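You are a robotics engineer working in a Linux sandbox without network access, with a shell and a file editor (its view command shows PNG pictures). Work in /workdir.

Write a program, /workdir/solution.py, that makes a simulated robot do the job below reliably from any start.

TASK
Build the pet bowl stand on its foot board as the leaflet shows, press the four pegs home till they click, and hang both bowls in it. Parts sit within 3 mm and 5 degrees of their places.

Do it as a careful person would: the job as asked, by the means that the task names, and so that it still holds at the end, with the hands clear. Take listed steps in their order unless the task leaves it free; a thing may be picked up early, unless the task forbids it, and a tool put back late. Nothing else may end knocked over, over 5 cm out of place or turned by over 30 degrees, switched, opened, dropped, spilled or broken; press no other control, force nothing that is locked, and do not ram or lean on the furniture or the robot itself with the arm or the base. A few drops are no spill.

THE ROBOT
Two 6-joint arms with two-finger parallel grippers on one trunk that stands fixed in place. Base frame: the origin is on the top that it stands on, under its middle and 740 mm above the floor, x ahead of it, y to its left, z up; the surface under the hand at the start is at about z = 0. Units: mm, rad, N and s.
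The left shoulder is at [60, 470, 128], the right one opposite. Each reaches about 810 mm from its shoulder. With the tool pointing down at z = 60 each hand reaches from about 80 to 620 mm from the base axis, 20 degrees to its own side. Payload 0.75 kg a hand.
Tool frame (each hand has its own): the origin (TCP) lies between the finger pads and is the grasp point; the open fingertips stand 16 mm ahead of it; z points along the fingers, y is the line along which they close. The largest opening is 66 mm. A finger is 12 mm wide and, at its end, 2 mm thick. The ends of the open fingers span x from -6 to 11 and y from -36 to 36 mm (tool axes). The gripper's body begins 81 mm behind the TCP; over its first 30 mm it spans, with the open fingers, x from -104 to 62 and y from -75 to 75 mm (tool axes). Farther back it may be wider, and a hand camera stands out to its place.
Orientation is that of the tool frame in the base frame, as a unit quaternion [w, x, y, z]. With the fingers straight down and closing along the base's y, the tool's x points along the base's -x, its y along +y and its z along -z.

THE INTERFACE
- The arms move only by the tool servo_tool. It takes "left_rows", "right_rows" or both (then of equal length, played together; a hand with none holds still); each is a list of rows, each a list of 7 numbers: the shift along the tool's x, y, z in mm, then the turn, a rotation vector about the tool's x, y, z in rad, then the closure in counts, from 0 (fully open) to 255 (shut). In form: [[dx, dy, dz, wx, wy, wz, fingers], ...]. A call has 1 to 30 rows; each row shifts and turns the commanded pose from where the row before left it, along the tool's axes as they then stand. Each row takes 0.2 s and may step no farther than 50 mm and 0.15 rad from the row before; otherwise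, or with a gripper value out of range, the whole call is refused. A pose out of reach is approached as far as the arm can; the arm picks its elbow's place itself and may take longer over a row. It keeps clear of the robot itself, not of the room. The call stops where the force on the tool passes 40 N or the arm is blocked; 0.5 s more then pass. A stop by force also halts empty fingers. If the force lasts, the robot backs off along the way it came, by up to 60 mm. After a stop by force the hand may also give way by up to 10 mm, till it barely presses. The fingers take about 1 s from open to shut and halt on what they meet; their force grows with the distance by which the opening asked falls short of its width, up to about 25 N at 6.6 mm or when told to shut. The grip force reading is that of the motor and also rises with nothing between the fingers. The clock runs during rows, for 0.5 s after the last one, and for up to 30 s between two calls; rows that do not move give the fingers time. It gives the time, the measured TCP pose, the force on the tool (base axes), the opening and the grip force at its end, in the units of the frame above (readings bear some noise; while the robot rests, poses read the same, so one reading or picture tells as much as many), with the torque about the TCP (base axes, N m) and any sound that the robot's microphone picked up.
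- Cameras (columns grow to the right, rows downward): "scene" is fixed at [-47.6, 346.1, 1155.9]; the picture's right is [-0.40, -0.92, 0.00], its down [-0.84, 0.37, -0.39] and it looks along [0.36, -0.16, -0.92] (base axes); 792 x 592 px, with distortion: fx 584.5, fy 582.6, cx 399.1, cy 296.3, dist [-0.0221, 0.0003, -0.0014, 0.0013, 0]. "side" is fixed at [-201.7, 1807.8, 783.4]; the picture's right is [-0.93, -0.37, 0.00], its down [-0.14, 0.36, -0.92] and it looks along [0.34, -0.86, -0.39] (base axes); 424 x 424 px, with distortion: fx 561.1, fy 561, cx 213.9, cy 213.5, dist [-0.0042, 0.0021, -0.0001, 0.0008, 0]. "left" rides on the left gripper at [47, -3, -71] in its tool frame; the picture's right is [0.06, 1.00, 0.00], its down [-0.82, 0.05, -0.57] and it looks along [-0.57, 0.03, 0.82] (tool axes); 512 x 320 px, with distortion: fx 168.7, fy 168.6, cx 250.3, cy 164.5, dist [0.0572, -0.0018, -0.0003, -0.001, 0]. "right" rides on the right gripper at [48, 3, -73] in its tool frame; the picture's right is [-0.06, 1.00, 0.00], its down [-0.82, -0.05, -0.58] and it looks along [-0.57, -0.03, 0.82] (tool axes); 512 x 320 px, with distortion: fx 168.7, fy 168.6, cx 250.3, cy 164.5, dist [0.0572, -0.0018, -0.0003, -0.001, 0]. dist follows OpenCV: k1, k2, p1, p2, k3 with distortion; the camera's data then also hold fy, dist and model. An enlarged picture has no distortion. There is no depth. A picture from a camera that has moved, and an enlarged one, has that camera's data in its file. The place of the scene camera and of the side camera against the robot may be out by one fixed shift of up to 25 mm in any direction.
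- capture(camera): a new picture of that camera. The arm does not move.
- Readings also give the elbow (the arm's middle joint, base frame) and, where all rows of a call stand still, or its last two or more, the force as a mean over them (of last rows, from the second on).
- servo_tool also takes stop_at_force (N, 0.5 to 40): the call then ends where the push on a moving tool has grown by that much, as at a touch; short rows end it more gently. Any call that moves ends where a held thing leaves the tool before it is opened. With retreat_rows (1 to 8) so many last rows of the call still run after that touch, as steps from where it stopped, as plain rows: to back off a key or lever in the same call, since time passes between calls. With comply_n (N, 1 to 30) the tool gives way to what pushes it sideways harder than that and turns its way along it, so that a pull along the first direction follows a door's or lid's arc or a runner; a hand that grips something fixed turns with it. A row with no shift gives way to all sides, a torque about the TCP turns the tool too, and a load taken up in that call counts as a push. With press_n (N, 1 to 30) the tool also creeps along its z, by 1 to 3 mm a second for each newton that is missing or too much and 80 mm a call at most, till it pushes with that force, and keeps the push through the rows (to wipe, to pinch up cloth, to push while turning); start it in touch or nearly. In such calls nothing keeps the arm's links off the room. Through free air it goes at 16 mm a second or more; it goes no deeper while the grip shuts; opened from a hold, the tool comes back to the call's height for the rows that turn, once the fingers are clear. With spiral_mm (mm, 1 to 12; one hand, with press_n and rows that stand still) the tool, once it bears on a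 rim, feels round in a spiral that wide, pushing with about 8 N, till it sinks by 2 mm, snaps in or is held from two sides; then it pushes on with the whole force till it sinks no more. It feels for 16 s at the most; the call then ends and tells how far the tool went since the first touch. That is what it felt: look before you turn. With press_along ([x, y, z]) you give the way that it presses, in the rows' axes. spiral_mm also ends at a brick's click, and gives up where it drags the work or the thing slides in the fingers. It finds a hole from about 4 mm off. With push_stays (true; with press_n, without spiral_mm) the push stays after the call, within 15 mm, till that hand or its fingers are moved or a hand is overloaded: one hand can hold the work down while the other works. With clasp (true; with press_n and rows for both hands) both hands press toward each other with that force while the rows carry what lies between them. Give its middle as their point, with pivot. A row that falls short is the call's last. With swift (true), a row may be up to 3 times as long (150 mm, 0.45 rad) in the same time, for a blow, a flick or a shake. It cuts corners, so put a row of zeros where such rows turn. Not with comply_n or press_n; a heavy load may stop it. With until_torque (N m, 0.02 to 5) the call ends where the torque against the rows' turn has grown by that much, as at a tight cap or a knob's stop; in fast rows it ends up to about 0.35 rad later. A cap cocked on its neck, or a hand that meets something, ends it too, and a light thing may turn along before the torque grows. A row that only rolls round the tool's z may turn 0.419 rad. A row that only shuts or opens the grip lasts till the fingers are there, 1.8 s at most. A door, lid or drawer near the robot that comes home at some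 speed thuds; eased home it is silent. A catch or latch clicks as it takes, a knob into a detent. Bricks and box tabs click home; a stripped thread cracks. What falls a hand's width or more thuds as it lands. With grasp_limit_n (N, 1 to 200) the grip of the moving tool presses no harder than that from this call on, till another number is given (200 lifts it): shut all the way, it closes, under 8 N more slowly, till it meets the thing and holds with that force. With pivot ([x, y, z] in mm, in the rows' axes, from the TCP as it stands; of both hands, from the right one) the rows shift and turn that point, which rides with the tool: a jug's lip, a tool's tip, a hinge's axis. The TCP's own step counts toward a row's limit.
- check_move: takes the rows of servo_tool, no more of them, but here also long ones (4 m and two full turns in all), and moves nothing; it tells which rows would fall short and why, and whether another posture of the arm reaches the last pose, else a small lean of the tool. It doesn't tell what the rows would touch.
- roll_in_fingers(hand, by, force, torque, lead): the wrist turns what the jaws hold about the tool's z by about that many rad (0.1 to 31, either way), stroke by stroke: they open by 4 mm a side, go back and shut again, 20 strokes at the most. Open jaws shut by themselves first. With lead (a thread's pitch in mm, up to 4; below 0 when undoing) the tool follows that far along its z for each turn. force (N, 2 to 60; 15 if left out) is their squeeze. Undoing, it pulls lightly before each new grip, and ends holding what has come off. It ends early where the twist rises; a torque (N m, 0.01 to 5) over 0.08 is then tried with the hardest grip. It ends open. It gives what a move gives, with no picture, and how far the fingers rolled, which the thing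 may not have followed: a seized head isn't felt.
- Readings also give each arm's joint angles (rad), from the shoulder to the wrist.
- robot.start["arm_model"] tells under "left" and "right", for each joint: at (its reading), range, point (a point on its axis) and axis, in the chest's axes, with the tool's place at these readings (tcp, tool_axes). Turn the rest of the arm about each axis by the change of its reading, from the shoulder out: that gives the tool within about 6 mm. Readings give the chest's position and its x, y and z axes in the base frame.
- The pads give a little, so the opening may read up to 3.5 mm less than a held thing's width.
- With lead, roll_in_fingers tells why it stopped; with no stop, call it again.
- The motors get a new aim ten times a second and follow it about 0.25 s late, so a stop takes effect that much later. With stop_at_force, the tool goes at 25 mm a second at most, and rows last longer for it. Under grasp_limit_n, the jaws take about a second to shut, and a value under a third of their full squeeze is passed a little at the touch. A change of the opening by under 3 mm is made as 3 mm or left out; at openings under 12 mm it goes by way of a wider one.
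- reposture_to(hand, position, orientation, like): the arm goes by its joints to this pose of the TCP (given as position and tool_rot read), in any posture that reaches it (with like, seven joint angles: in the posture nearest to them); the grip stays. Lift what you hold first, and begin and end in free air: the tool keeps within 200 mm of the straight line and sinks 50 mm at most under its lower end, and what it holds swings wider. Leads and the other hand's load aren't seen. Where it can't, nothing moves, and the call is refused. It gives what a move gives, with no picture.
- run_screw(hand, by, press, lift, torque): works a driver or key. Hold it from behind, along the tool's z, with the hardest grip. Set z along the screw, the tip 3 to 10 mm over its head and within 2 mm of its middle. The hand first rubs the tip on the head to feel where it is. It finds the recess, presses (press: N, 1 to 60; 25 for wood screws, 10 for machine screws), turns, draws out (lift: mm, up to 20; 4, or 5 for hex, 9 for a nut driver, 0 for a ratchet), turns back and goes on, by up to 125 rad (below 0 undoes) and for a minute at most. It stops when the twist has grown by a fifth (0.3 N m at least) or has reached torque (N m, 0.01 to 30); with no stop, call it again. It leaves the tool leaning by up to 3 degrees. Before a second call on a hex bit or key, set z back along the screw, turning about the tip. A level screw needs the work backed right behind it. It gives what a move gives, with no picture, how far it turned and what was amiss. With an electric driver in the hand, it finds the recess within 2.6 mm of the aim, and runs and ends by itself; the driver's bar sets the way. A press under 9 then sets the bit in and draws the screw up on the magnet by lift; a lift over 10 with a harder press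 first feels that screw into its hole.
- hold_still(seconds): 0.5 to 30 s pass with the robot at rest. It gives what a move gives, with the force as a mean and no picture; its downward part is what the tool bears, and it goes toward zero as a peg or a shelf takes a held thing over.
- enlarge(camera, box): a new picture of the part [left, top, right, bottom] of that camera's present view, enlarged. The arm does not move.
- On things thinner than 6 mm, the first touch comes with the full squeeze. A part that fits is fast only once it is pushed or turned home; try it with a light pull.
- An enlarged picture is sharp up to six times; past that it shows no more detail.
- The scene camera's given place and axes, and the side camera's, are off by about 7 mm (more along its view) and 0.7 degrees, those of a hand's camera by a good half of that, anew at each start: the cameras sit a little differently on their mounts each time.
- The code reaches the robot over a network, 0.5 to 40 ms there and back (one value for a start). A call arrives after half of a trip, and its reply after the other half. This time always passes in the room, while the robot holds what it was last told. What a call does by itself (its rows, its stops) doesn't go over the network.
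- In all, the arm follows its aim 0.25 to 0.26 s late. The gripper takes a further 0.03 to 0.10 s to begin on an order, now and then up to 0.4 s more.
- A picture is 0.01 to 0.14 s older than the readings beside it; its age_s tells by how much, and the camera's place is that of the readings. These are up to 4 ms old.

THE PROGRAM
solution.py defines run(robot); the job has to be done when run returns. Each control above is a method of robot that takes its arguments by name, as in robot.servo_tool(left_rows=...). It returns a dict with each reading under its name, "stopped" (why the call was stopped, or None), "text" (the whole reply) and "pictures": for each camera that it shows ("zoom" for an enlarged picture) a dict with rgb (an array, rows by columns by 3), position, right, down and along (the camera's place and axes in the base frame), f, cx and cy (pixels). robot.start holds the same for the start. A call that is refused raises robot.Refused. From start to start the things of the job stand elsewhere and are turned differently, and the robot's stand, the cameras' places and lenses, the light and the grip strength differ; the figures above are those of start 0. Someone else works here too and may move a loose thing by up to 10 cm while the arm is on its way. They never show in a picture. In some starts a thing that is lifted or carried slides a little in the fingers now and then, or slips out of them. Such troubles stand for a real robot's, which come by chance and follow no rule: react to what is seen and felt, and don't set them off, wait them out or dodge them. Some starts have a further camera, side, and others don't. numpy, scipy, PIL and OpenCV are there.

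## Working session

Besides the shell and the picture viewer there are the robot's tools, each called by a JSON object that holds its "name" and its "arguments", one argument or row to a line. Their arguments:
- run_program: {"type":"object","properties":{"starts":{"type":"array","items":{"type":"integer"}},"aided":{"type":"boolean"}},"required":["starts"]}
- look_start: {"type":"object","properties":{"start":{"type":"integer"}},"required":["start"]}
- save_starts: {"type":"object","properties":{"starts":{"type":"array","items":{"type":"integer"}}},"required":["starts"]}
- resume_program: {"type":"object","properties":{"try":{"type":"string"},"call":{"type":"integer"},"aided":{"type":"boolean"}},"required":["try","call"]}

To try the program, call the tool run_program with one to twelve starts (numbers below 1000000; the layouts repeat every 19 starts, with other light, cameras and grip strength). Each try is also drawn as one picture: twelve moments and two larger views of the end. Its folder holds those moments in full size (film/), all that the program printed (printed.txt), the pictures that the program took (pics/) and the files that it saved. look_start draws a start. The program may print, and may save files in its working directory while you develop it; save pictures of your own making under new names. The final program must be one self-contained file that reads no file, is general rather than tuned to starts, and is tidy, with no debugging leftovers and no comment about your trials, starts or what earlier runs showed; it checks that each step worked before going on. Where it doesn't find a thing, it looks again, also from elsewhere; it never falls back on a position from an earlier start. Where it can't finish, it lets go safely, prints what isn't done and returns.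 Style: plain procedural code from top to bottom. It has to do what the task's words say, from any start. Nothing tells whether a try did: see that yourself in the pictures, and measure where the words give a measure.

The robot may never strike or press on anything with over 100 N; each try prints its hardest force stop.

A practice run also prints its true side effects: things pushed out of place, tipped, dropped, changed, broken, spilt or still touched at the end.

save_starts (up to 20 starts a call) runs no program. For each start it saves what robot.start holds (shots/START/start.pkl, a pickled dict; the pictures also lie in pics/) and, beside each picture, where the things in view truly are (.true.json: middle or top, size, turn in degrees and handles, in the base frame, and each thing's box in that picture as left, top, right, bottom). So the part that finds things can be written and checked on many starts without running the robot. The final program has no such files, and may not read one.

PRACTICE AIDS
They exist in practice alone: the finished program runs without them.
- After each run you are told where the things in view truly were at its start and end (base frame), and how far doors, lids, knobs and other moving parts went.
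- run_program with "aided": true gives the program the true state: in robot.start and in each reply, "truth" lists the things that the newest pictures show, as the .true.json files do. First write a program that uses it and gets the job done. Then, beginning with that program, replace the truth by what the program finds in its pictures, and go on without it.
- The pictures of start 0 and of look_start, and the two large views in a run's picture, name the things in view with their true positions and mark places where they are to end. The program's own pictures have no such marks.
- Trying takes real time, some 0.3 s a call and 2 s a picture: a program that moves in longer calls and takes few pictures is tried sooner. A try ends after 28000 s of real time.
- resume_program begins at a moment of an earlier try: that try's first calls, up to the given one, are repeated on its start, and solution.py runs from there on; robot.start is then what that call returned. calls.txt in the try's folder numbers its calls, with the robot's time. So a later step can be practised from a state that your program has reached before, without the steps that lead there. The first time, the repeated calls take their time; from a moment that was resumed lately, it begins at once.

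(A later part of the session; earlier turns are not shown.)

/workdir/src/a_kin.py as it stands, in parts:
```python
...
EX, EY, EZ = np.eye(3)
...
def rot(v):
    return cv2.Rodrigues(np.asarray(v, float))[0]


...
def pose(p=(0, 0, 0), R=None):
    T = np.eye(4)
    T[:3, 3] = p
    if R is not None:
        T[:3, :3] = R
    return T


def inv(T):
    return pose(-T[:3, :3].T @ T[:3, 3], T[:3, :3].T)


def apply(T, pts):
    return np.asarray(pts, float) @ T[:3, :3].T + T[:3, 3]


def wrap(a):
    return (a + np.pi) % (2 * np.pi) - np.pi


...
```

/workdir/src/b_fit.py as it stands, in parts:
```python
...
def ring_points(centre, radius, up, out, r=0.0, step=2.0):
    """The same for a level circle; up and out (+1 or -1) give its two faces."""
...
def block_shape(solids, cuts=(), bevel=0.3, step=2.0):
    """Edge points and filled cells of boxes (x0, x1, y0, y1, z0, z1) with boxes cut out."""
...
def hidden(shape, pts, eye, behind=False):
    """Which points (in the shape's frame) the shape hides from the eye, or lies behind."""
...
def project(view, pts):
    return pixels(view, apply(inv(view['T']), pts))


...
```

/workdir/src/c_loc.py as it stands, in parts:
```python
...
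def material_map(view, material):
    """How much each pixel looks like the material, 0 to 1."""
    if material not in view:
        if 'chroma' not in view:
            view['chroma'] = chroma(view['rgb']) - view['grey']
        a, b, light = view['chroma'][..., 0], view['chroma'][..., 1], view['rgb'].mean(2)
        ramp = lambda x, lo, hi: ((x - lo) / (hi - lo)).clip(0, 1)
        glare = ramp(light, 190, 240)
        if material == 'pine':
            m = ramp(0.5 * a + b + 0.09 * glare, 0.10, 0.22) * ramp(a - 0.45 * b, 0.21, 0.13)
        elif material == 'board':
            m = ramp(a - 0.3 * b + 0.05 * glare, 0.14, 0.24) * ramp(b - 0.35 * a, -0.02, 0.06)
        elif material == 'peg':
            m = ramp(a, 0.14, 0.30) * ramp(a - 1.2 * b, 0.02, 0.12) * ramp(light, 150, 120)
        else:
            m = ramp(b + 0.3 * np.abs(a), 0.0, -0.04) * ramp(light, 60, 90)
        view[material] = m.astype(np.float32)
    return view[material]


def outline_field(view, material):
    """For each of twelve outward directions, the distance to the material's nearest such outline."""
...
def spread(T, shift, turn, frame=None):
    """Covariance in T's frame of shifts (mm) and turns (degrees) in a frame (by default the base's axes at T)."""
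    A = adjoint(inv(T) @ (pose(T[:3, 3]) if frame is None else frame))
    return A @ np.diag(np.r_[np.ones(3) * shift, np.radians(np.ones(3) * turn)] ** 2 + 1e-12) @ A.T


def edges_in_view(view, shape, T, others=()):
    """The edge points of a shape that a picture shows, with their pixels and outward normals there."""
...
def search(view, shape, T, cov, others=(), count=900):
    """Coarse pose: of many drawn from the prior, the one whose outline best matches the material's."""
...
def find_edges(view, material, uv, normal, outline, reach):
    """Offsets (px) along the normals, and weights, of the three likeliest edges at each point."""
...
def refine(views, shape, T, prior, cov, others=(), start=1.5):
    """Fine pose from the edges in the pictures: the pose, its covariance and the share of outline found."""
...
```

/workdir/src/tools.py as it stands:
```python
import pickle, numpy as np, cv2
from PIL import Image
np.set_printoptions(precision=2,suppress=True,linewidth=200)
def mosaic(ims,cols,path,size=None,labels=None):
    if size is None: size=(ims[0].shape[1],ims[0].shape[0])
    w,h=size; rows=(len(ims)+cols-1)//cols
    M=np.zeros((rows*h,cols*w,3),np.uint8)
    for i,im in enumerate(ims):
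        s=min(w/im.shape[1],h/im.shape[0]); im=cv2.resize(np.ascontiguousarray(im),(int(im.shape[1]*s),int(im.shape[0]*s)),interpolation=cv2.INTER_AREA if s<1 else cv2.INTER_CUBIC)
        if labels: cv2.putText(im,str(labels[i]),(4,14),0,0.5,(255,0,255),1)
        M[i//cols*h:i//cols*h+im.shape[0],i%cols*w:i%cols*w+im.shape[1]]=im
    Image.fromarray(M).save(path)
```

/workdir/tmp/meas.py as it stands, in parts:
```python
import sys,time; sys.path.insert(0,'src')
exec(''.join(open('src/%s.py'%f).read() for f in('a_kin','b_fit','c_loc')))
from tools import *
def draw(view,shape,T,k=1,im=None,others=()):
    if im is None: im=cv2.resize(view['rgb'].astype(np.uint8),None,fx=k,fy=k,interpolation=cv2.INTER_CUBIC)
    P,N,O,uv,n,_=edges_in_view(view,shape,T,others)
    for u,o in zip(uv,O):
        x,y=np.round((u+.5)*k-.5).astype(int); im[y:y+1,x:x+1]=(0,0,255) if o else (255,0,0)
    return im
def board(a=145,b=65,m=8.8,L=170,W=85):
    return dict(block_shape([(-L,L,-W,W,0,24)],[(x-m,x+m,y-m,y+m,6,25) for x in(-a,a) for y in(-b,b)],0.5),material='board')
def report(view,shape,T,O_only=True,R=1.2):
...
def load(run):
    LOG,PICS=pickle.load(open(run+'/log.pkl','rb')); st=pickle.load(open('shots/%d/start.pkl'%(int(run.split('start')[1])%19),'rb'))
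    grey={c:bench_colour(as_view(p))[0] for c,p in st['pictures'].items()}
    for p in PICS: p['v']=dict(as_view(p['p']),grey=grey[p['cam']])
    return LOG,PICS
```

{"name": "run_program", "arguments": {
  "starts": [0,1,2,4,6,7,9,11,13,14]
}}

```text
start 0: the program crashed; ended at 0 s after 0 calls; force stops 0; side effects: none; picture: runs/006_start0/film.png
truly, at the start (base frame, mm): foot board middle [242.0, 259.0, 12.0], turned 8.0 degrees; stand leg middle [148.0, -167.0, 15.0], turned -148.0 degrees; stand leg middle [264.0, -237.0, 15.0], turned 175.0 degrees; stand leg middle [366.0, -225.0, 15.0], turned 175.0 degrees; stand leg middle [451.0, -144.0, 15.0], turned -173.0 degrees; long rail middle [468.0, 215.0, 14.0], turned -88.0 degrees; end rail middle [192.0, 694.0, 14.0], turned -135.0 degrees; long rail middle [505.0, 205.0, 14.0], turned -90.0 degrees; end rail middle [616.0, 666.0, 14.0], turned -11.0 degrees; narrow cross rail middle [574.0, -297.0, 10.0], turned -122.0 degrees; two-hole stand top middle [334.0, 531.0, 7.0], turned 4.0 degrees; steel pet bowl middle [285.0, -64.0, 20.0], turned 17.0 degrees; steel pet bowl middle [557.0, -112.0, 20.0], turned -99.0 degrees; dark peg middle [626.0, 483.0, 7.0], turned 62.0 degrees; dark peg middle [351.0, 69.0, 7.0], turned 24.0 degrees; dark peg middle [489.0, 5.0, 7.0], turned -50.0 degrees
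truly, at the end (base frame, mm): foot board middle [242.0, 259.0, 12.0], turned 8.0 degrees; stand leg middle [148.0, -167.0, 15.0], turned -148.0 degrees; stand leg middle [264.0, -237.0, 15.0], turned 175.0 degrees; stand leg middle [366.0, -225.0, 15.0], turned 175.0 degrees; stand leg middle [451.0, -144.0, 15.0], turned -173.0 degrees; long rail middle [468.0, 215.0, 14.0], turned -88.0 degrees; end rail middle [192.0, 694.0, 14.0], turned -135.0 degrees; long rail middle [505.0, 205.0, 14.0], turned -90.0 degrees; end rail middle [616.0, 666.0, 14.0], turned -11.0 degrees; narrow cross rail middle [574.0, -297.0, 10.0], turned -122.0 degrees; two-hole stand top middle [334.0, 531.0, 7.0], turned 4.0 degrees; steel pet bowl middle [285.0, -64.0, 20.0], turned 17.0 degrees; steel pet bowl middle [557.0, -112.0, 20.0], turned -99.0 degrees; dark peg middle [626.0, 483.0, 7.0], turned 62.0 degrees; dark peg middle [351.0, 69.0, 7.0], turned 24.0 degrees; dark peg middle [489.0, 5.0, 7.0], turned -50.0 degrees
Traceback (most recent call last):
  File "solution.py", line 497, in run
    both(up)
    ~~~~^^^^
  File "solution.py", line 482, in both
    P={h:[fk(h,q0[h]+(qs[h]-q0[h])*i/n) for i in range(n+1)] for h in qs}
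                      ~~~~~^~~~~~
TypeError: unsupported operand type(s) for -: 'NoneType' and 'float'

start 1: the program crashed; ended at 0 s after 0 calls; force stops 0; side effects: none; picture: runs/006_start1/film.png
truly, at the start (base frame, mm): foot board middle [204.0, -27.0, 12.0], turned 96.0 degrees; stand leg middle [295.0, -280.0, 15.0], turned -171.0 degrees; stand leg middle [297.0, -448.0, 15.0], turned 168.0 degrees; stand leg middle [367.0, -396.0, 15.0], turned -177.0 degrees; stand leg middle [430.0, -364.0, 15.0], turned -172.0 degrees; long rail middle [459.0, -28.0, 14.0], turned -93.0 degrees; end rail middle [171.0, 365.0, 14.0], turned -106.0 degrees; long rail middle [416.0, -5.0, 14.0], turned -87.0 degrees; end rail middle [397.0, 425.0, 14.0], turned 0.0 degrees; narrow cross rail middle [580.0, -448.0, 10.0], turned -178.0 degrees; two-hole stand top middle [395.0, 300.0, 7.0], turned 0.0 degrees; steel pet bowl middle [124.0, -301.0, 20.0], turned -8.0 degrees; steel pet bowl middle [527.0, -297.0, 20.0], turned -90.0 degrees; dark peg middle [517.0, 123.0, 25.0], turned -75.0 degrees; dark peg middle [614.0, 285.0, 7.0], turned -11.0 degrees; dark peg middle [343.0, 17.0, 7.0], turned 112.0 degrees
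truly, at the end (base frame, mm): foot board middle [204.0, -27.0, 12.0], turned 96.0 degrees; stand leg middle [295.0, -280.0, 15.0], turned -171.0 degrees; stand leg middle [297.0, -448.0, 15.0], turned 168.0 degrees; stand leg middle [367.0, -396.0, 15.0], turned -177.0 degrees; stand leg middle [430.0, -364.0, 15.0], turned -172.0 degrees; long rail middle [459.0, -28.0, 14.0], turned -93.0 degrees; end rail middle [171.0, 365.0, 14.0], turned -106.0 degrees; long rail middle [416.0, -5.0, 14.0], turned -87.0 degrees; end rail middle [397.0, 425.0, 14.0], turned 0.0 degrees; narrow cross rail middle [580.0, -448.0, 10.0], turned -178.0 degrees; two-hole stand top middle [395.0, 300.0, 7.0], turned 0.0 degrees; steel pet bowl middle [124.0, -301.0, 20.0], turned -8.0 degrees; steel pet bowl middle [527.0, -297.0, 20.0], turned -90.0 degrees; dark peg middle [517.0, 123.0, 25.0], turned -75.0 degrees; dark peg middle [614.0, 285.0, 7.0], turned -11.0 degrees; dark peg middle [343.0, 17.0, 7.0], turned 112.0 degrees
Traceback (most recent call last):
  File "solution.py", line 497, in run
    both(up)
    ~~~~^^^^
  File "solution.py", line 482, in both
    P={h:[fk(h,q0[h]+(qs[h]-q0[h])*i/n) for i in range(n+1)] for h in qs}
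                      ~~~~~^~~~~~
TypeError: unsupported operand type(s) for -: 'NoneType' and 'float'

start 2: the program ran to its end; ended at 7 s after 9 calls; force stops 0; side effects: none; picture: runs/006_start2/film.png
truly, at the start (base frame, mm): foot board middle [287.0, 66.0, 12.0], turned -92.0 degrees; stand leg middle [242.0, -405.0, 15.0], turned -176.0 degrees; stand leg middle [303.0, -394.0, 15.0], turned -165.0 degrees; stand leg middle [374.0, -398.0, 15.0], turned -167.0 degrees; stand leg middle [479.0, -368.0, 15.0], turned -148.0 degrees; long rail middle [424.0, 18.0, 14.0], turned -84.0 degrees; end rail middle [285.0, 549.0, 14.0], turned -119.0 degrees; long rail middle [505.0, 55.0, 14.0], turned -90.0 degrees; end rail middle [123.0, 313.0, 14.0], turned -55.0 degrees; narrow cross rail middle [584.0, -296.0, 10.0], turned -52.0 degrees; two-hole stand top middle [379.0, 384.0, 7.0], turned 2.0 degrees; steel pet bowl middle [268.0, -216.0, 20.0], turned -98.0 degrees; steel pet bowl middle [437.0, -222.0, 20.0], turned -91.0 degrees; dark peg middle [421.0, 230.0, 7.0], turned 74.0 degrees; dark peg middle [490.0, 230.0, 7.0], turned 96.0 degrees; dark peg middle [540.0, 222.0, 7.0], turned -167.0 degrees
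truly, at the end (base frame, mm): foot board middle [287.0, 66.0, 12.0], turned -92.0 degrees; stand leg middle [242.0, -405.0, 15.0], turned -176.0 degrees; stand leg middle [303.0, -394.0, 15.0], turned -165.0 degrees; stand leg middle [374.0, -398.0, 15.0], turned -167.0 degrees; stand leg middle [479.0, -368.0, 15.0], turned -148.0 degrees; long rail middle [424.0, 18.0, 14.0], turned -84.0 degrees; end rail middle [285.0, 549.0, 14.0], turned -119.0 degrees; long rail middle [505.0, 55.0, 14.0], turned -90.0 degrees; end rail middle [123.0, 313.0, 14.0], turned -55.0 degrees; narrow cross rail middle [584.0, -296.0, 10.0], turned -52.0 degrees; two-hole stand top middle [379.0, 384.0, 7.0], turned 2.0 degrees; steel pet bowl middle [268.0, -216.0, 20.0], turned -98.0 degrees; steel pet bowl middle [437.0, -222.0, 20.0], turned -91.0 degrees; dark peg middle [421.0, 230.0, 7.0], turned 74.0 degrees; dark peg middle [490.0, 230.0, 7.0], turned 96.0 degrees; dark peg middle [540.0, 222.0, 7.0], turned -167.0 degrees

start 4: the program crashed; ended at 0 s after 0 calls; force stops 0; side effects: none; picture: runs/006_start4/film.png
truly, at the start (base frame, mm): foot board middle [283.0, -15.0, 12.0], turned 91.0 degrees; stand leg middle [210.0, -451.0, 15.0], turned 179.0 degrees; stand leg middle [302.0, -460.0, 15.0], turned -168.0 degrees; stand leg middle [362.0, -436.0, 15.0], turned -159.0 degrees; stand leg middle [447.0, -461.0, 15.0], turned -136.0 degrees; long rail middle [434.0, -14.0, 14.0], turned -80.0 degrees; end rail middle [265.0, 493.0, 14.0], turned -93.0 degrees; long rail middle [501.0, 19.0, 14.0], turned -87.0 degrees; end rail middle [490.0, 487.0, 14.0], turned 158.0 degrees; narrow cross rail middle [625.0, -447.0, 10.0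], turned 0.0 degrees; two-hole stand top middle [397.0, 295.0, 7.0], turned -2.0 degrees; steel pet bowl middle [274.0, -275.0, 20.0], turned -92.0 degrees; steel pet bowl middle [455.0, -271.0, 20.0], turned -95.0 degrees; dark peg middle [555.0, 165.0, 7.0], turned 16.0 degrees; dark peg middle [440.0, -178.0, 7.0], turned 133.0 degrees; dark peg middle [579.0, -319.0, 7.0], turned -42.0 degrees
truly, at the end (base frame, mm): foot board middle [283.0, -15.0, 12.0], turned 91.0 degrees; stand leg middle [210.0, -451.0, 15.0], turned 179.0 degrees; stand leg middle [302.0, -460.0, 15.0], turned -168.0 degrees; stand leg middle [362.0, -436.0, 15.0], turned -159.0 degrees; stand leg middle [447.0, -461.0, 15.0], turned -136.0 degrees; long rail middle [434.0, -14.0, 14.0], turned -80.0 degrees; end rail middle [265.0, 493.0, 14.0], turned -93.0 degrees; long rail middle [501.0, 19.0, 14.0], turned -87.0 degrees; end rail middle [490.0, 487.0, 14.0], turned 158.0 degrees; narrow cross rail middle [625.0, -447.0, 10.0], turned 0.0 degrees; two-hole stand top middle [397.0, 295.0, 7.0], turned -2.0 degrees; steel pet bowl middle [274.0, -275.0, 20.0], turned -92.0 degrees; steel pet bowl middle [455.0, -271.0, 20.0], turned -95.0 degrees; dark peg middle [555.0, 165.0, 7.0], turned 16.0 degrees; dark peg middle [440.0, -178.0, 7.0], turned 133.0 degrees; dark peg middle [579.0, -319.0, 7.0], turned -42.0 degrees
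Traceback (most recent call last):
  File "solution.py", line 497, in run
    both(up)
    ~~~~^^^^
  File "solution.py", line 482, in both
    P={h:[fk(h,q0[h]+(qs[h]-q0[h])*i/n) for i in range(n+1)] for h in qs}
                      ~~~~~^~~~~~
TypeError: unsupported operand type(s) for -: 'NoneType' and 'float'

start 6: the program ran to its end; ended at 7 s after 9 calls; force stops 0; side effects: none; picture: runs/006_start6/film.png
truly, at the start (base frame, mm): foot board middle [262.0, 124.0, 12.0], turned 93.0 degrees; stand leg middle [137.0, -301.0, 15.0], turned 179.0 degrees; stand leg middle [235.0, -297.0, 15.0], turned 157.0 degrees; stand leg middle [341.0, -330.0, 15.0], turned -155.0 degrees; stand leg middle [432.0, -332.0, 15.0], turned -148.0 degrees; long rail middle [431.0, 137.0, 14.0], turned -78.0 degrees; end rail middle [476.0, 543.0, 14.0], turned 6.0 degrees; long rail middle [511.0, 74.0, 14.0], turned -89.0 degrees; end rail middle [308.0, 602.0, 14.0], turned 10.0 degrees; narrow cross rail middle [632.0, -251.0, 10.0], turned 71.0 degrees; two-hole stand top middle [395.0, 400.0, 7.0], turned 0.0 degrees; steel pet bowl middle [214.0, -157.0, 20.0], turned -89.0 degrees; steel pet bowl middle [401.0, -177.0, 20.0], turned -89.0 degrees; dark peg middle [556.0, -108.0, 7.0], turned 39.0 degrees; dark peg middle [537.0, 286.0, 7.0], turned 51.0 degrees; dark peg middle [418.0, -57.0, 7.0], turned 70.0 degrees
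truly, at the end (base frame, mm): foot board middle [262.0, 124.0, 12.0], turned 93.0 degrees; stand leg middle [137.0, -301.0, 15.0], turned 179.0 degrees; stand leg middle [235.0, -297.0, 15.0], turned 157.0 degrees; stand leg middle [341.0, -330.0, 15.0], turned -155.0 degrees; stand leg middle [432.0, -332.0, 15.0], turned -148.0 degrees; long rail middle [431.0, 137.0, 14.0], turned -78.0 degrees; end rail middle [476.0, 543.0, 14.0], turned 6.0 degrees; long rail middle [511.0, 74.0, 14.0], turned -89.0 degrees; end rail middle [308.0, 602.0, 14.0], turned 10.0 degrees; narrow cross rail middle [632.0, -251.0, 10.0], turned 71.0 degrees; two-hole stand top middle [395.0, 400.0, 7.0], turned 0.0 degrees; steel pet bowl middle [214.0, -157.0, 20.0], turned -89.0 degrees; steel pet bowl middle [401.0, -177.0, 20.0], turned -89.0 degrees; dark peg middle [556.0, -108.0, 7.0], turned 39.0 degrees; dark peg middle [537.0, 286.0, 7.0], turned 51.0 degrees; dark peg middle [418.0, -57.0, 7.0], turned 70.0 degrees

start 7: the program crashed; ended at 0 s after 0 calls; force stops 0; side effects: none; picture: runs/006_start7/film.png
truly, at the start (base frame, mm): foot board middle [158.0, 231.0, 12.0], turned 31.0 degrees; stand leg middle [134.0, -141.0, 15.0], turned 178.0 degrees; stand leg middle [218.0, -193.0, 15.0], turned -154.0 degrees; stand leg middle [303.0, -206.0, 15.0], turned 173.0 degrees; stand leg middle [389.0, -120.0, 15.0], turned 177.0 degrees; long rail middle [457.0, 207.0, 14.0], turned -98.0 degrees; end rail middle [268.0, 645.0, 14.0], turned 156.0 degrees; long rail middle [386.0, 154.0, 14.0], turned -88.0 degrees; end rail middle [421.0, 628.0, 14.0], turned -1.0 degrees; narrow cross rail middle [340.0, -330.0, 10.0], turned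 -27.0 degrees; two-hole stand top middle [360.0, 508.0, 7.0], turned -2.0 degrees; steel pet bowl middle [259.0, -30.0, 20.0], turned -99.0 degrees; steel pet bowl middle [499.0, -65.0, 20.0], turned -96.0 degrees; dark peg middle [392.0, 363.0, 7.0], turned 76.0 degrees; dark peg middle [535.0, 61.0, 7.0], turned -76.0 degrees; dark peg middle [561.0, 406.0, 7.0], turned 41.0 degrees
truly, at the end (base frame, mm): foot board middle [158.0, 231.0, 12.0], turned 31.0 degrees; stand leg middle [134.0, -141.0, 15.0], turned 178.0 degrees; stand leg middle [218.0, -193.0, 15.0], turned -154.0 degrees; stand leg middle [303.0, -206.0, 15.0], turned 173.0 degrees; stand leg middle [389.0, -120.0, 15.0], turned 177.0 degrees; long rail middle [457.0, 207.0, 14.0], turned -98.0 degrees; end rail middle [268.0, 645.0, 14.0], turned 156.0 degrees; long rail middle [386.0, 154.0, 14.0], turned -88.0 degrees; end rail middle [421.0, 628.0, 14.0], turned -1.0 degrees; narrow cross rail middle [340.0, -330.0, 10.0], turned -27.0 degrees; two-hole stand top middle [360.0, 508.0, 7.0], turned -2.0 degrees; steel pet bowl middle [259.0, -30.0, 20.0], turned -99.0 degrees; steel pet bowl middle [499.0, -65.0, 20.0], turned -96.0 degrees; dark peg middle [392.0, 363.0, 7.0], turned 76.0 degrees; dark peg middle [535.0, 61.0, 7.0], turned -76.0 degrees; dark peg middle [561.0, 406.0, 7.0], turned 41.0 degrees
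Traceback (most recent call last):
  File "solution.py", line 497, in run
    both(up)
    ~~~~^^^^
  File "solution.py", line 482, in both
    P={h:[fk(h,q0[h]+(qs[h]-q0[h])*i/n) for i in range(n+1)] for h in qs}
                      ~~~~~^~~~~~
TypeError: unsupported operand type(s) for -: 'NoneType' and 'float'

start 9: the program ran to its end; ended at 7 s after 9 calls; force stops 0; side effects: none; picture: runs/006_start9/film.png
truly, at the start (base frame, mm): foot board middle [169.0, 216.0, 12.0], turned 15.0 degrees; stand leg middle [177.0, -307.0, 15.0], turned -151.0 degrees; stand leg middle [263.0, -301.0, 15.0], turned -170.0 degrees; stand leg middle [312.0, -254.0, 15.0], turned -170.0 degrees; stand leg middle [369.0, -286.0, 15.0], turned -178.0 degrees; long rail middle [407.0, 188.0, 14.0], turned -89.0 degrees; end rail middle [402.0, 565.0, 14.0], turned -175.0 degrees; long rail middle [448.0, 189.0, 14.0], turned -89.0 degrees; end rail middle [382.0, 646.0, 14.0], turned 146.0 degrees; narrow cross rail middle [515.0, -256.0, 10.0], turned 162.0 degrees; two-hole stand top middle [350.0, 448.0, 7.0], turned -1.0 degrees; steel pet bowl middle [171.0, -85.0, 20.0], turned -111.0 degrees; steel pet bowl middle [410.0, -116.0, 20.0], turned -89.0 degrees; dark peg middle [500.0, 253.0, 25.0], turned -93.0 degrees; dark peg middle [498.0, 209.0, 25.0], turned -93.0 degrees; dark peg middle [380.0, -7.0, 7.0], turned 144.0 degrees
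truly, at the end (base frame, mm): foot board middle [169.0, 216.0, 12.0], turned 15.0 degrees; stand leg middle [177.0, -307.0, 15.0], turned -151.0 degrees; stand leg middle [263.0, -301.0, 15.0], turned -170.0 degrees; stand leg middle [312.0, -254.0, 15.0], turned -170.0 degrees; stand leg middle [369.0, -286.0, 15.0], turned -178.0 degrees; long rail middle [407.0, 188.0, 14.0], turned -89.0 degrees; end rail middle [402.0, 565.0, 14.0], turned -175.0 degrees; long rail middle [448.0, 189.0, 14.0], turned -89.0 degrees; end rail middle [382.0, 646.0, 14.0], turned 146.0 degrees; narrow cross rail middle [515.0, -256.0, 10.0], turned 162.0 degrees; two-hole stand top middle [350.0, 448.0, 7.0], turned -1.0 degrees; steel pet bowl middle [171.0, -85.0, 20.0], turned -111.0 degrees; steel pet bowl middle [410.0, -116.0, 20.0], turned -89.0 degrees; dark peg middle [500.0, 253.0, 25.0], turned -93.0 degrees; dark peg middle [498.0, 209.0, 25.0], turned -93.0 degrees; dark peg middle [380.0, -7.0, 7.0], turned 144.0 degrees

start 11: the program crashed; ended at 0 s after 0 calls; force stops 0; side effects: none; picture: runs/006_start11/film.png
truly, at the start (base frame, mm): foot board middle [250.0, 32.0, 12.0], turned 174.0 degrees; stand leg middle [240.0, -459.0, 15.0], turned -157.0 degrees; stand leg middle [308.0, -452.0, 15.0], turned -161.0 degrees; stand leg middle [379.0, -444.0, 15.0], turned -174.0 degrees; stand leg middle [438.0, -458.0, 15.0], turned -172.0 degrees; long rail middle [456.0, 17.0, 14.0], turned -91.0 degrees; end rail middle [316.0, 434.0, 14.0], turned 173.0 degrees; long rail middle [501.0, 58.0, 14.0], turned -87.0 degrees; end rail middle [276.0, 513.0, 14.0], turned -16.0 degrees; narrow cross rail middle [564.0, -444.0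, 10.0], turned -150.0 degrees; two-hole stand top middle [401.0, 297.0, 7.0], turned -1.0 degrees; steel pet bowl middle [194.0, -257.0, 20.0], turned 113.0 degrees; steel pet bowl middle [461.0, -270.0, 20.0], turned -85.0 degrees; dark peg middle [553.0, 77.0, 25.0], turned -89.0 degrees; dark peg middle [557.0, 165.0, 7.0], turned -3.0 degrees; dark peg middle [591.0, -258.0, 7.0], turned 127.0 degrees
truly, at the end (base frame, mm): foot board middle [250.0, 32.0, 12.0], turned 174.0 degrees; stand leg middle [240.0, -459.0, 15.0], turned -157.0 degrees; stand leg middle [308.0, -452.0, 15.0], turned -161.0 degrees; stand leg middle [379.0, -444.0, 15.0], turned -174.0 degrees; stand leg middle [438.0, -458.0, 15.0], turned -172.0 degrees; long rail middle [456.0, 17.0, 14.0], turned -91.0 degrees; end rail middle [316.0, 434.0, 14.0], turned 173.0 degrees; long rail middle [501.0, 58.0, 14.0], turned -87.0 degrees; end rail middle [276.0, 513.0, 14.0], turned -16.0 degrees; narrow cross rail middle [564.0, -444.0, 10.0], turned -150.0 degrees; two-hole stand top middle [401.0, 297.0, 7.0], turned -1.0 degrees; steel pet bowl middle [194.0, -257.0, 20.0], turned 113.0 degrees; steel pet bowl middle [461.0, -270.0, 20.0], turned -85.0 degrees; dark peg middle [553.0, 77.0, 25.0], turned -89.0 degrees; dark peg middle [557.0, 165.0, 7.0], turned -3.0 degrees; dark peg middle [591.0, -258.0, 7.0], turned 127.0 degrees
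Traceback (most recent call last):
  File "solution.py", line 497, in run
    both(up)
    ~~~~^^^^
  File "solution.py", line 482, in both
    P={h:[fk(h,q0[h]+(qs[h]-q0[h])*i/n) for i in range(n+1)] for h in qs}
                      ~~~~~^~~~~~
TypeError: unsupported operand type(s) for -: 'NoneType' and 'float'

start 13: the program ran to its end; ended at 7 s after 9 calls; force stops 0; side effects: none; picture: runs/006_start13/film.png
truly, at the start (base frame, mm): foot board middle [322.0, 14.0, 12.0], turned -91.0 degrees; stand leg middle [220.0, -430.0, 15.0], turned 175.0 degrees; stand leg middle [303.0, -463.0, 15.0], turned -161.0 degrees; stand leg middle [371.0, -415.0, 15.0], turned -159.0 degrees; stand leg middle [456.0, -401.0, 15.0], turned -178.0 degrees; long rail middle [452.0, -35.0, 14.0], turned -92.0 degrees; end rail middle [611.0, 410.0, 14.0], turned -121.0 degrees; long rail middle [504.0, -4.0, 14.0], turned -84.0 degrees; end rail middle [270.0, 497.0, 14.0], turned 27.0 degrees; narrow cross rail middle [576.0, -428.0, 10.0], turned 93.0 degrees; two-hole stand top middle [334.0, 324.0, 7.0], turned -1.0 degrees; steel pet bowl middle [216.0, -252.0, 20.0], turned -5.0 degrees; steel pet bowl middle [414.0, -253.0, 20.0], turned 1.0 degrees; dark peg middle [553.0, -210.0, 7.0], turned 27.0 degrees; dark peg middle [539.0, 170.0, 7.0], turned 49.0 degrees; dark peg middle [464.0, 186.0, 7.0], turned 142.0 degrees
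truly, at the end (base frame, mm): foot board middle [322.0, 14.0, 12.0], turned -91.0 degrees; stand leg middle [220.0, -430.0, 15.0], turned 175.0 degrees; stand leg middle [303.0, -463.0, 15.0], turned -161.0 degrees; stand leg middle [371.0, -415.0, 15.0], turned -159.0 degrees; stand leg middle [456.0, -401.0, 15.0], turned -178.0 degrees; long rail middle [452.0, -35.0, 14.0], turned -92.0 degrees; end rail middle [611.0, 410.0, 14.0], turned -121.0 degrees; long rail middle [504.0, -4.0, 14.0], turned -84.0 degrees; end rail middle [270.0, 497.0, 14.0], turned 27.0 degrees; narrow cross rail middle [576.0, -428.0, 10.0], turned 93.0 degrees; two-hole stand top middle [334.0, 324.0, 7.0], turned -1.0 degrees; steel pet bowl middle [216.0, -252.0, 20.0], turned -5.0 degrees; steel pet bowl middle [414.0, -253.0, 20.0], turned 1.0 degrees; dark peg middle [553.0, -210.0, 7.0], turned 27.0 degrees; dark peg middle [539.0, 170.0, 7.0], turned 49.0 degrees; dark peg middle [464.0, 186.0, 7.0], turned 142.0 degrees

start 14: the program ran to its end; ended at 7 s after 9 calls; force stops 0; side effects: none; picture: runs/006_start14/film.png
truly, at the start (base frame, mm): foot board middle [316.0, 190.0, 12.0], turned -92.0 degrees; stand leg middle [156.0, -125.0, 15.0], turned 160.0 degrees; stand leg middle [288.0, -213.0, 15.0], turned -170.0 degrees; stand leg middle [351.0, -252.0, 15.0], turned -175.0 degrees; stand leg middle [426.0, -206.0, 15.0], turned -154.0 degrees; long rail middle [463.0, 173.0, 14.0], turned -86.0 degrees; end rail middle [140.0, 257.0, 14.0], turned -44.0 degrees; long rail middle [505.0, 205.0, 14.0], turned -90.0 degrees; end rail middle [444.0, 713.0, 14.0], turned -24.0 degrees; narrow cross rail middle [500.0, -331.0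, 10.0], turned 1.0 degrees; two-hole stand top middle [404.0, 529.0, 7.0], turned 0.0 degrees; steel pet bowl middle [301.0, -71.0, 20.0], turned -83.0 degrees; steel pet bowl middle [457.0, -69.0, 20.0], turned -90.0 degrees; dark peg middle [451.0, 397.0, 7.0], turned -101.0 degrees; dark peg middle [517.0, 388.0, 7.0], turned -78.0 degrees; dark peg middle [508.0, -229.0, 7.0], turned -104.0 degrees
truly, at the end (base frame, mm): foot board middle [316.0, 190.0, 12.0], turned -92.0 degrees; stand leg middle [156.0, -125.0, 15.0], turned 160.0 degrees; stand leg middle [288.0, -213.0, 15.0], turned -170.0 degrees; stand leg middle [351.0, -252.0, 15.0], turned -175.0 degrees; stand leg middle [426.0, -206.0, 15.0], turned -154.0 degrees; long rail middle [463.0, 173.0, 14.0], turned -86.0 degrees; end rail middle [140.0, 257.0, 14.0], turned -44.0 degrees; long rail middle [505.0, 205.0, 14.0], turned -90.0 degrees; end rail middle [444.0, 713.0, 14.0], turned -24.0 degrees; narrow cross rail middle [500.0, -331.0, 10.0], turned 1.0 degrees; two-hole stand top middle [404.0, 529.0, 7.0], turned 0.0 degrees; steel pet bowl middle [301.0, -71.0, 20.0], turned -83.0 degrees; steel pet bowl middle [457.0, -69.0, 20.0], turned -90.0 degrees; dark peg middle [451.0, 397.0, 7.0], turned -101.0 degrees; dark peg middle [517.0, 388.0, 7.0], turned -78.0 degrees; dark peg middle [508.0, -229.0, 7.0], turned -104.0 degrees
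```

```bash
cd /workdir; cat > src/d_parts.py <<'E'


# ---------------------------------------------------------------- the parts (origin in the middle, z up as built)

CORNERS = [(144 * i, 65 * j) for i in (-1, 1) for j in (-1, 1)]
BOWL_HOLES = [(-70, 0), (70, 0)]
HOLDER_HOLES = [(x, 0) for x in (-66, -22, 22, 66)]


def lying(axis, quarters):
    return rot(axis * quarters * np.pi / 2)


def rail_shape(length, body, height, cuts=()):
    h = height / 2
    return block_shape([(-body / 2, body / 2, -7, 7, -h, h), (-length / 2, length / 2, -4, 4, -h, h)], cuts, 0.9)


def with_rings(shape, rings):
    return dict(shape, edges=np.vstack([shape['edges']] + rings))


def leg_shape():
    shape = block_shape([(-15, 15, -15, 15, -36.7, 53.5), (-8, 8, -8, 8, -53.5, -36.7)],
                        [(7.6, 16, -4.25, 4.25, 25.7, 54), (-4.25, 4.25, 7.6, 16, 25.7, 54)], 0.3, 1.5)
    return with_rings(shape, [ring_points(EZ * 53.5, 4.25, 1, -1)])


def top_shape():
    shape = block_shape([(-170, 170, -85, 85, -7, 7)], bevel=0.6, step=3)
    E = shape['edges']
    holes = [(x, y, 56.5) for x, y in BOWL_HOLES] + [(x, y, 4.75) for x, y in CORNERS]
    shape.update(edges=E[(np.abs(E[:, 0]) < 163) | (np.abs(E[:, 1]) < 78)], holes=holes)
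    return with_rings(shape, [ring_points([x, y, 7 * up], r, up, -1, 0.2, 3) for x, y, r in holes for up in (1, -1)])


def peg_shape():
    rows = ring_points(EZ * 21, 9, 1, 1, 2.6) + ring_points(EZ * 7, 9, -1, 1, 0.4) + ring_points(EZ * -21, 4, -1, 1, 1.6)
    for radius, lo, hi in ((9, 8, 18.5), (4, -19, 6)):
        rows += [np.r_[0, 0, z, way * EZ, np.zeros(6), radius] for z in np.arange(lo, hi, 1.3) for way in (1, -1)]
    return dict(edges=np.array(rows), boxes=[], holes=[], rods=[(8.6, 7.2, 19), (3.7, -19.5, 7.2)])


def bowl_shape():
    return dict(edges=np.array(ring_points(EZ * 20.5, 63.5, 1, 1, 0.8, 3)), boxes=[], holes=[], rods=[])


def holder_shape():
    shape = block_shape([(-88, 88, -16, 16, -11, 11)], step=3)
    return with_rings(shape, [ring_points([x, y, 11], 4.4, 1, -1) for x, y in HOLDER_HOLES])


def board_shape():
    return block_shape([(-170, 170, -85, 85, -12, 12)], [(x - 8.5, x + 8.5, y - 8.5, y + 8.5, -6, 13) for x, y in CORNERS], 0.3, 2.5)


def rail_rests(height):
    return [pose((0, 0, height / 2)), pose((0, 0, 7), lying(EX, 1))]


# rests: the ways it can lie on the bench; twins: turns that look alike from afar; same: turns that change nothing.
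HALF_TURNS = [np.eye(3), lying(EZ, 2), lying(EX, 2), lying(EY, 2)]
SHAPES = {
    'board': dict(board_shape(), material='board', count=1, half=(170, 85, 12), rests=[pose((0, 0, 12))]),
    'top': dict(top_shape(), material='pine', count=1, half=(170, 85, 7), rests=[pose((0, 0, 7))]),
    'holder': dict(holder_shape(), material='beech', count=1, half=(88, 16, 11), rests=[pose((0, 0, 11))]),
    'leg': dict(leg_shape(), material='pine', count=4, half=(15, 15, 53.5), rests=[pose((0, 0, 15), lying(EY, 1))],
                twins=[lying(EZ, k) for k in range(4)]),
    'long rail': dict(rail_shape(272.6, 258.6, 28, [(-4.25, 4.25, 2.1, 8, -6, 15)]), material='pine', count=2,
                      half=(136.3, 7, 14), rests=rail_rests(28), twins=HALF_TURNS),
    'end rail': dict(rail_shape(114.6, 100.6, 28), material='pine', count=2, half=(57.3, 7, 14), rests=rail_rests(28)),
    'cross rail': dict(rail_shape(126.6, 116.6, 20), material='pine', count=1, half=(63.3, 7, 10), rests=rail_rests(20)),
    'peg': dict(peg_shape(), material='peg', count=4, half=(9, 9, 21), rests=[pose((0, 0, 7.6), rot(EY * np.radians(80)))]),
    'bowl': dict(bowl_shape(), material='steel', count=2, half=(63.5, 63.5, 20.5), rests=[pose((0, 0, 20.5))]),
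}
E
cat > src/e_survey.py <<'E'


# ---------------------------------------------------------------- finding the parts from above

BENCH = (30, 760, -560, 790)


def on_plane(view, uv, z):
    """Where the rays of pixels of an undistorted picture meet a level plane."""
    ray = np.c_[(np.reshape(uv, (-1, 2)) - view['c']) / view['f'], np.ones(np.size(uv) // 2)] @ view['T'][:3, :3].T
    return view['T'][:3, 3] + ray * ((z - view['T'][2, 3]) / ray[:, 2:])


def stitch(tiles):
    """One picture from enlarged ones of the same camera."""
    f = tiles[0]['f']
    corners = np.array([(np.array([[0, 0], t['rgb'].shape[1::-1]]) - t['c']) * f / t['f'] for t in tiles])
    lo, hi = corners[:, 0].min(0), corners[:, 1].max(0)
    size = tuple(int(n) for n in hi - lo)
    rgb, weight = np.zeros(size[::-1] + (3,), np.float32), np.full(size[::-1], 1e-6, np.float32)
    for t in tiles:
        k = f / t['f']
        M = np.c_[np.diag(k), -t['c'] * k - lo]
        w = cv2.distanceTransform(np.pad(np.ones(np.subtract(t['rgb'].shape[:2], 4), np.uint8), 2), cv2.DIST_L1, 3)
        w = cv2.warpAffine(np.minimum(w, 25), M, size)
        rgb += cv2.warpAffine(t['rgb'], M, size) * w[..., None]
        weight += w
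    return dict(tiles[0], c=-lo, rgb=rgb / weight[..., None])


def hull_pixels(view, shape, T, grow=0.0):
    half = np.array(shape['half']) + grow
    if shape['material'] == 'steel':
        a = np.linspace(0, 2 * np.pi, 24)
        pts = np.r_[np.c_[np.cos(a), np.sin(a), a * 0 + 1] * half, np.c_[np.cos(a), np.sin(a), a * 0 - 1.4] * half * 0.7]
    else:
        pts = (np.array(list(np.ndindex(2, 2, 2))) * 2 - 1) * half
    return cv2.convexHull(project(view, apply(T, pts)).clip(-1e4, 1e4).round().astype(np.int32))


def edge_support(views, shape, T, others=()):
    """How well the pictures bear out every edge of a shape, inner ones too."""
    total = 0.0
    for view in views:
        P, N, outline, uv, normal, _ = edges_in_view(view, shape, T, others)
        if len(P):
            px = view['f'][0] / apply(inv(view['T']) @ T, P)[:, 2]
            offset, strength = find_edges(view, shape['material'], uv, normal, outline, int(0.7 * np.median(px)) + 2)
            near = np.abs(offset) < np.maximum(0.7 * px, 1.0)[:, None]
            total += ((strength * near).max(1).clip(0, 0.3) - 0.1).sum()
    return total


def best_twin(views, shape, T, others=()):
    """Of the turns that look alike from afar, the one the slots and notches bear out, and its lead."""
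    poses = [T @ pose(R=R) for R in shape.get('twins', [np.eye(3)])]
    scores = [edge_support(views, shape, U, others) for U in poses]
    order = np.argsort(scores)[::-1]
    return poses[order[0]], scores[order[0]] - scores[order[1]] if len(poses) > 1 else np.inf


def guesses(view, kind, blob, contour, level):
    """Poses of a part lying on the bench whose outline fits a blob's, with their scores."""
    shape, field = SHAPES[kind], outline_field(view, SHAPES[kind]['material'])
    rim = on_plane(view, contour, 10 + level)
    step = np.roll(rim, -7, 0) - np.roll(rim, 7, 0)
    yaws = np.radians(np.arange(180))
    votes = np.exp(-(wrap(2 * (np.arctan2(step[:, 1], step[:, 0])[:, None] - yaws)) / 0.12) ** 2).sum(0)
    peaks = (votes >= np.roll(votes, 1)) & (votes > np.roll(votes, -1)) & (votes > 0.35 * votes.max())
    yaws = yaws[peaks][np.argsort(-votes[peaks])[:3]]
    yaws = {'leg': np.r_[yaws, yaws + np.pi], 'peg': np.arange(24) * np.pi / 12, 'bowl': [0.0]}.get(kind, yaws)
    box = cv2.boundingRect(contour)
    pitch = max(2, int(np.sqrt(box[2] * box[3] / 2500)))
    spots = np.stack(np.meshgrid(np.arange(box[0], box[0] + box[2], pitch), np.arange(box[1], box[1] + box[3], pitch)), -1).reshape(-1, 2)
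    middle, found = blob.mean(0), []
    for rest in shape['rests']:
        for yaw in yaws:
            T = pose(on_plane(view, middle, rest[2, 3] + level)[0], rot(EZ * yaw) @ rest[:3, :3])
            P, N, outline, uv, normal, _ = edges_in_view(view, shape, T)
            outline[outline] = ~hidden(shape, P[outline] + 1.2 * N[outline], apply(inv(T), view['T'][:3, 3]), True)
            pick = np.flatnonzero(outline)[::max(1, outline.sum() // 70)]
            if len(pick) < 8:
                continue
            bins = np.round(np.arctan2(normal[pick, 1], normal[pick, 0]) * 6 / np.pi).astype(int) % 12
            weight = np.bincount(bins, minlength=12)[bins] ** -0.4
            at = (spots[:, None] + uv[pick] - middle + 0.5).astype(int).clip(0, np.array(field.shape[:0:-1]) - 1)
            score = 1 / (1 + (field[bins, at[..., 1], at[..., 0]] / (3.0 + 1.5 * pitch)) ** 2) @ weight / weight.sum()
            T[:3, 3] = on_plane(view, spots[score.argmax()], T[2, 3])[0]
            found.append((score.max(), kind, T))
    return found


def find_parts(view, kinds, known=(), level=0.0, loose=0.0):
    """Every part of these kinds (of one material) that a picture from above shows lying at a level."""
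    material, parts = SHAPES[kinds[0]]['material'], []
    area = np.zeros(view['rgb'].shape[:2], np.uint8)
    cv2.fillConvexPoly(area, project(view, [(BENCH[i], BENCH[j], 0) for i, j in ((0, 2), (0, 3), (1, 3), (1, 2))]).astype(np.int32), 1)
    for shape, T in known:
        cv2.fillConvexPoly(area, hull_pixels(view, shape, T, 2), 0)
    mm = view['T'][2, 3] / view['f'][0]
    least = min(np.prod(sorted(SHAPES[k]['half'])[::2]) for k in kinds) * 4 * 0.2 / mm ** 2
    if material == 'steel':
        least = 1200 / mm ** 2
    mask = cv2.morphologyEx((material_map(view, material) > 0.5).astype(np.uint8) * area, cv2.MORPH_OPEN, np.ones((3, 3), np.uint8))
    for _ in range(40):
        contours = cv2.findContours(mask, cv2.RETR_EXTERNAL, cv2.CHAIN_APPROX_NONE)[0]
        contour = max(contours, key=cv2.contourArea, default=None)
        if contour is None or cv2.contourArea(contour) < least:
            break
        blob = contour[:, 0].astype(float)
        extent = max(cv2.minAreaRect(contour)[1]) * mm
        found = [g for k in kinds if extent > max(SHAPES[k]['half']) * 0.7 for g in guesses(view, k, blob, contour, level)]
        best = None
        for _, kind, T in sorted((g for g in found if g[0] > 0.35), key=lambda g: -g[0])[:4]:
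            shape = SHAPES[kind]
            cov = spread(T, (3, 3, 1), (0.3, 0.3, 6 if kind == 'peg' else 2)) + loose * spread(T, 25, 1, view['T'])
            U, score = search(view, shape, T, cov, count=300)
            U, post, share = refine([view], shape, U, T, cov)
            _, score = search(view, shape, U, spread(U, 0.1, 0.01), count=25)
            if score > 0.55 and (best is None or score + share > best['score']):
                best = dict(kind=kind, T=U, cov=post, score=score + share)
        before = mask.sum()
        if best is not None:
            cv2.fillConvexPoly(mask, hull_pixels(view, SHAPES[best['kind']], best['T'], 2), 0)
        if before - mask.sum() > 0.5 * least:
            parts.append(best)
        else:
            cv2.drawContours(mask, [contour], -1, 0, -1)
    return sorted(parts, key=lambda p: -p['score'])
E
python3 - <<'E'
s=open('/workdir/src/c_loc.py').read()
s=s.replace("""        elif material == 'peg':""","""        elif material == 'beech':
            m = ramp(a + 0.06 * glare, 0.13, 0.20) * ramp(b + 0.06 * glare, 0.12, 0.20) * ramp(a - 0.5 * b + 0.03 * glare, 0.03, 0.09)
        elif material == 'peg':""")
open('/workdir/src/c_loc.py','w').write(s)
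s=open('/workdir/tmp/meas.py').read()
s=s.replace("('a_kin','b_fit','c_loc')","('a_kin','b_fit','c_loc','d_parts','e_survey')")
open('/workdir/tmp/meas.py','w').write(s)
E
cat > tmp/t.py <<'E'
exec(open('tmp/meas.py').read())
ims=[]
for s in map(int,sys.argv[1:]):
    LOG,PICS=load('runs/006_start%d'%s)
    t=time.time()
    v=stitch([p['v'] for p in PICS if p['tag']=='tile']); print(s,v['rgb'].shape,v['T'][2,3]/v['f'][0],time.time()-t)
    b=find_parts(v,['board'],loose=1)[0]
    # level the camera on the board
    T=b['T']; F=pose((*T[:2,3],12),rot(EZ*np.arctan2(T[1,0],T[0,0])))
    print('board',T[:3,3],T[2,:3],b['score'],np.sqrt(np.diag(b['cov']))*[1,1,1,57,57,57])
    v['T']=F@inv(T)@v['T']; b['T']=F
    parts=[b]
    for kinds in(['holder'],['top','leg','long rail','end rail','cross rail'],['peg'],['bowl']):
        t=time.time()
        parts+=find_parts(v,kinds,[(SHAPES[p['kind']],p['T']) for p in parts if p['kind']!='holder' or kinds!=['peg']],loose=0.003); print(kinds,'%.1f'%(time.time()-t))
    im=None
    for p in parts:
        p['T'],lead=best_twin([v],SHAPES[p['kind']],p['T'])
        print('  ',p['kind'],p['T'][:3,3].round(1),'%.2f'%p['score'],p['T'][2,:3].round(1),'%.1f'%lead)
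        im=draw(v,SHAPES[p['kind']],p['T'],1,im)
    ims.append(im)
    Image.fromarray(im).save('tmp/a.png')
E
python3 tmp/t.py 9
```

```text
9 (1347, 962, 3) 1.052496354419832 0.12046504020690918
board [181.6  227.23   2.3 ] [0. 0. 1.] 1.839477322881808 [0.07 0.14 0.99 0.44 0.44 0.05]
['holder'] 0.2
['top', 'leg', 'long rail', 'end rail', 'cross rail'] 4.5
['peg'] 0.9
['bowl'] 0.3
   board [181.6 227.2  12. ] 1.84 [0. 0. 1.] inf
   holder [511.  200.9  11.3] 1.25 [0. 0. 1.] inf
   end rail [394.8 656.7  14.1] 1.87 [ 0. -0.  1.] inf
   long rail [419.7 198.8  14.8] 1.84 [-0. -0.  1.] 1.5
   cross rail [ 525.6 -244.3    9.7] 1.83 [0. 0. 1.] inf
   end rail [414.9 575.7  14.4] 1.82 [ 0. -0.  1.] inf
   leg [ 380.6 -273.8   14.9] 1.77 [ 1. -0.  0.] 0.3
   leg [ 323.9 -242.1   14.9] 1.77 [ 1. -0.  0.] 0.7
   leg [ 188.4 -295.7   14.2] 1.75 [ 1. -0.  0.] 6.1
   leg [ 275.  -288.5   14.7] 1.73 [ 1. -0.  0.] 3.5
   top [363.2 458.7   9.3] 1.71 [ 0. -0.  1.] inf
   peg [463.7  20.1   7.2] 1.30 [-1.  -0.   0.2] inf
   peg [ 350.8 -495.9    7.4] 1.10 [-1.   0.   0.2] inf
   bowl [182.8 -72.6  20.5] 1.98 [-0.  0.  1.] inf
   bowl [ 421.4 -104.5   20.7] 1.95 [-0. -0.  1.] inf
```

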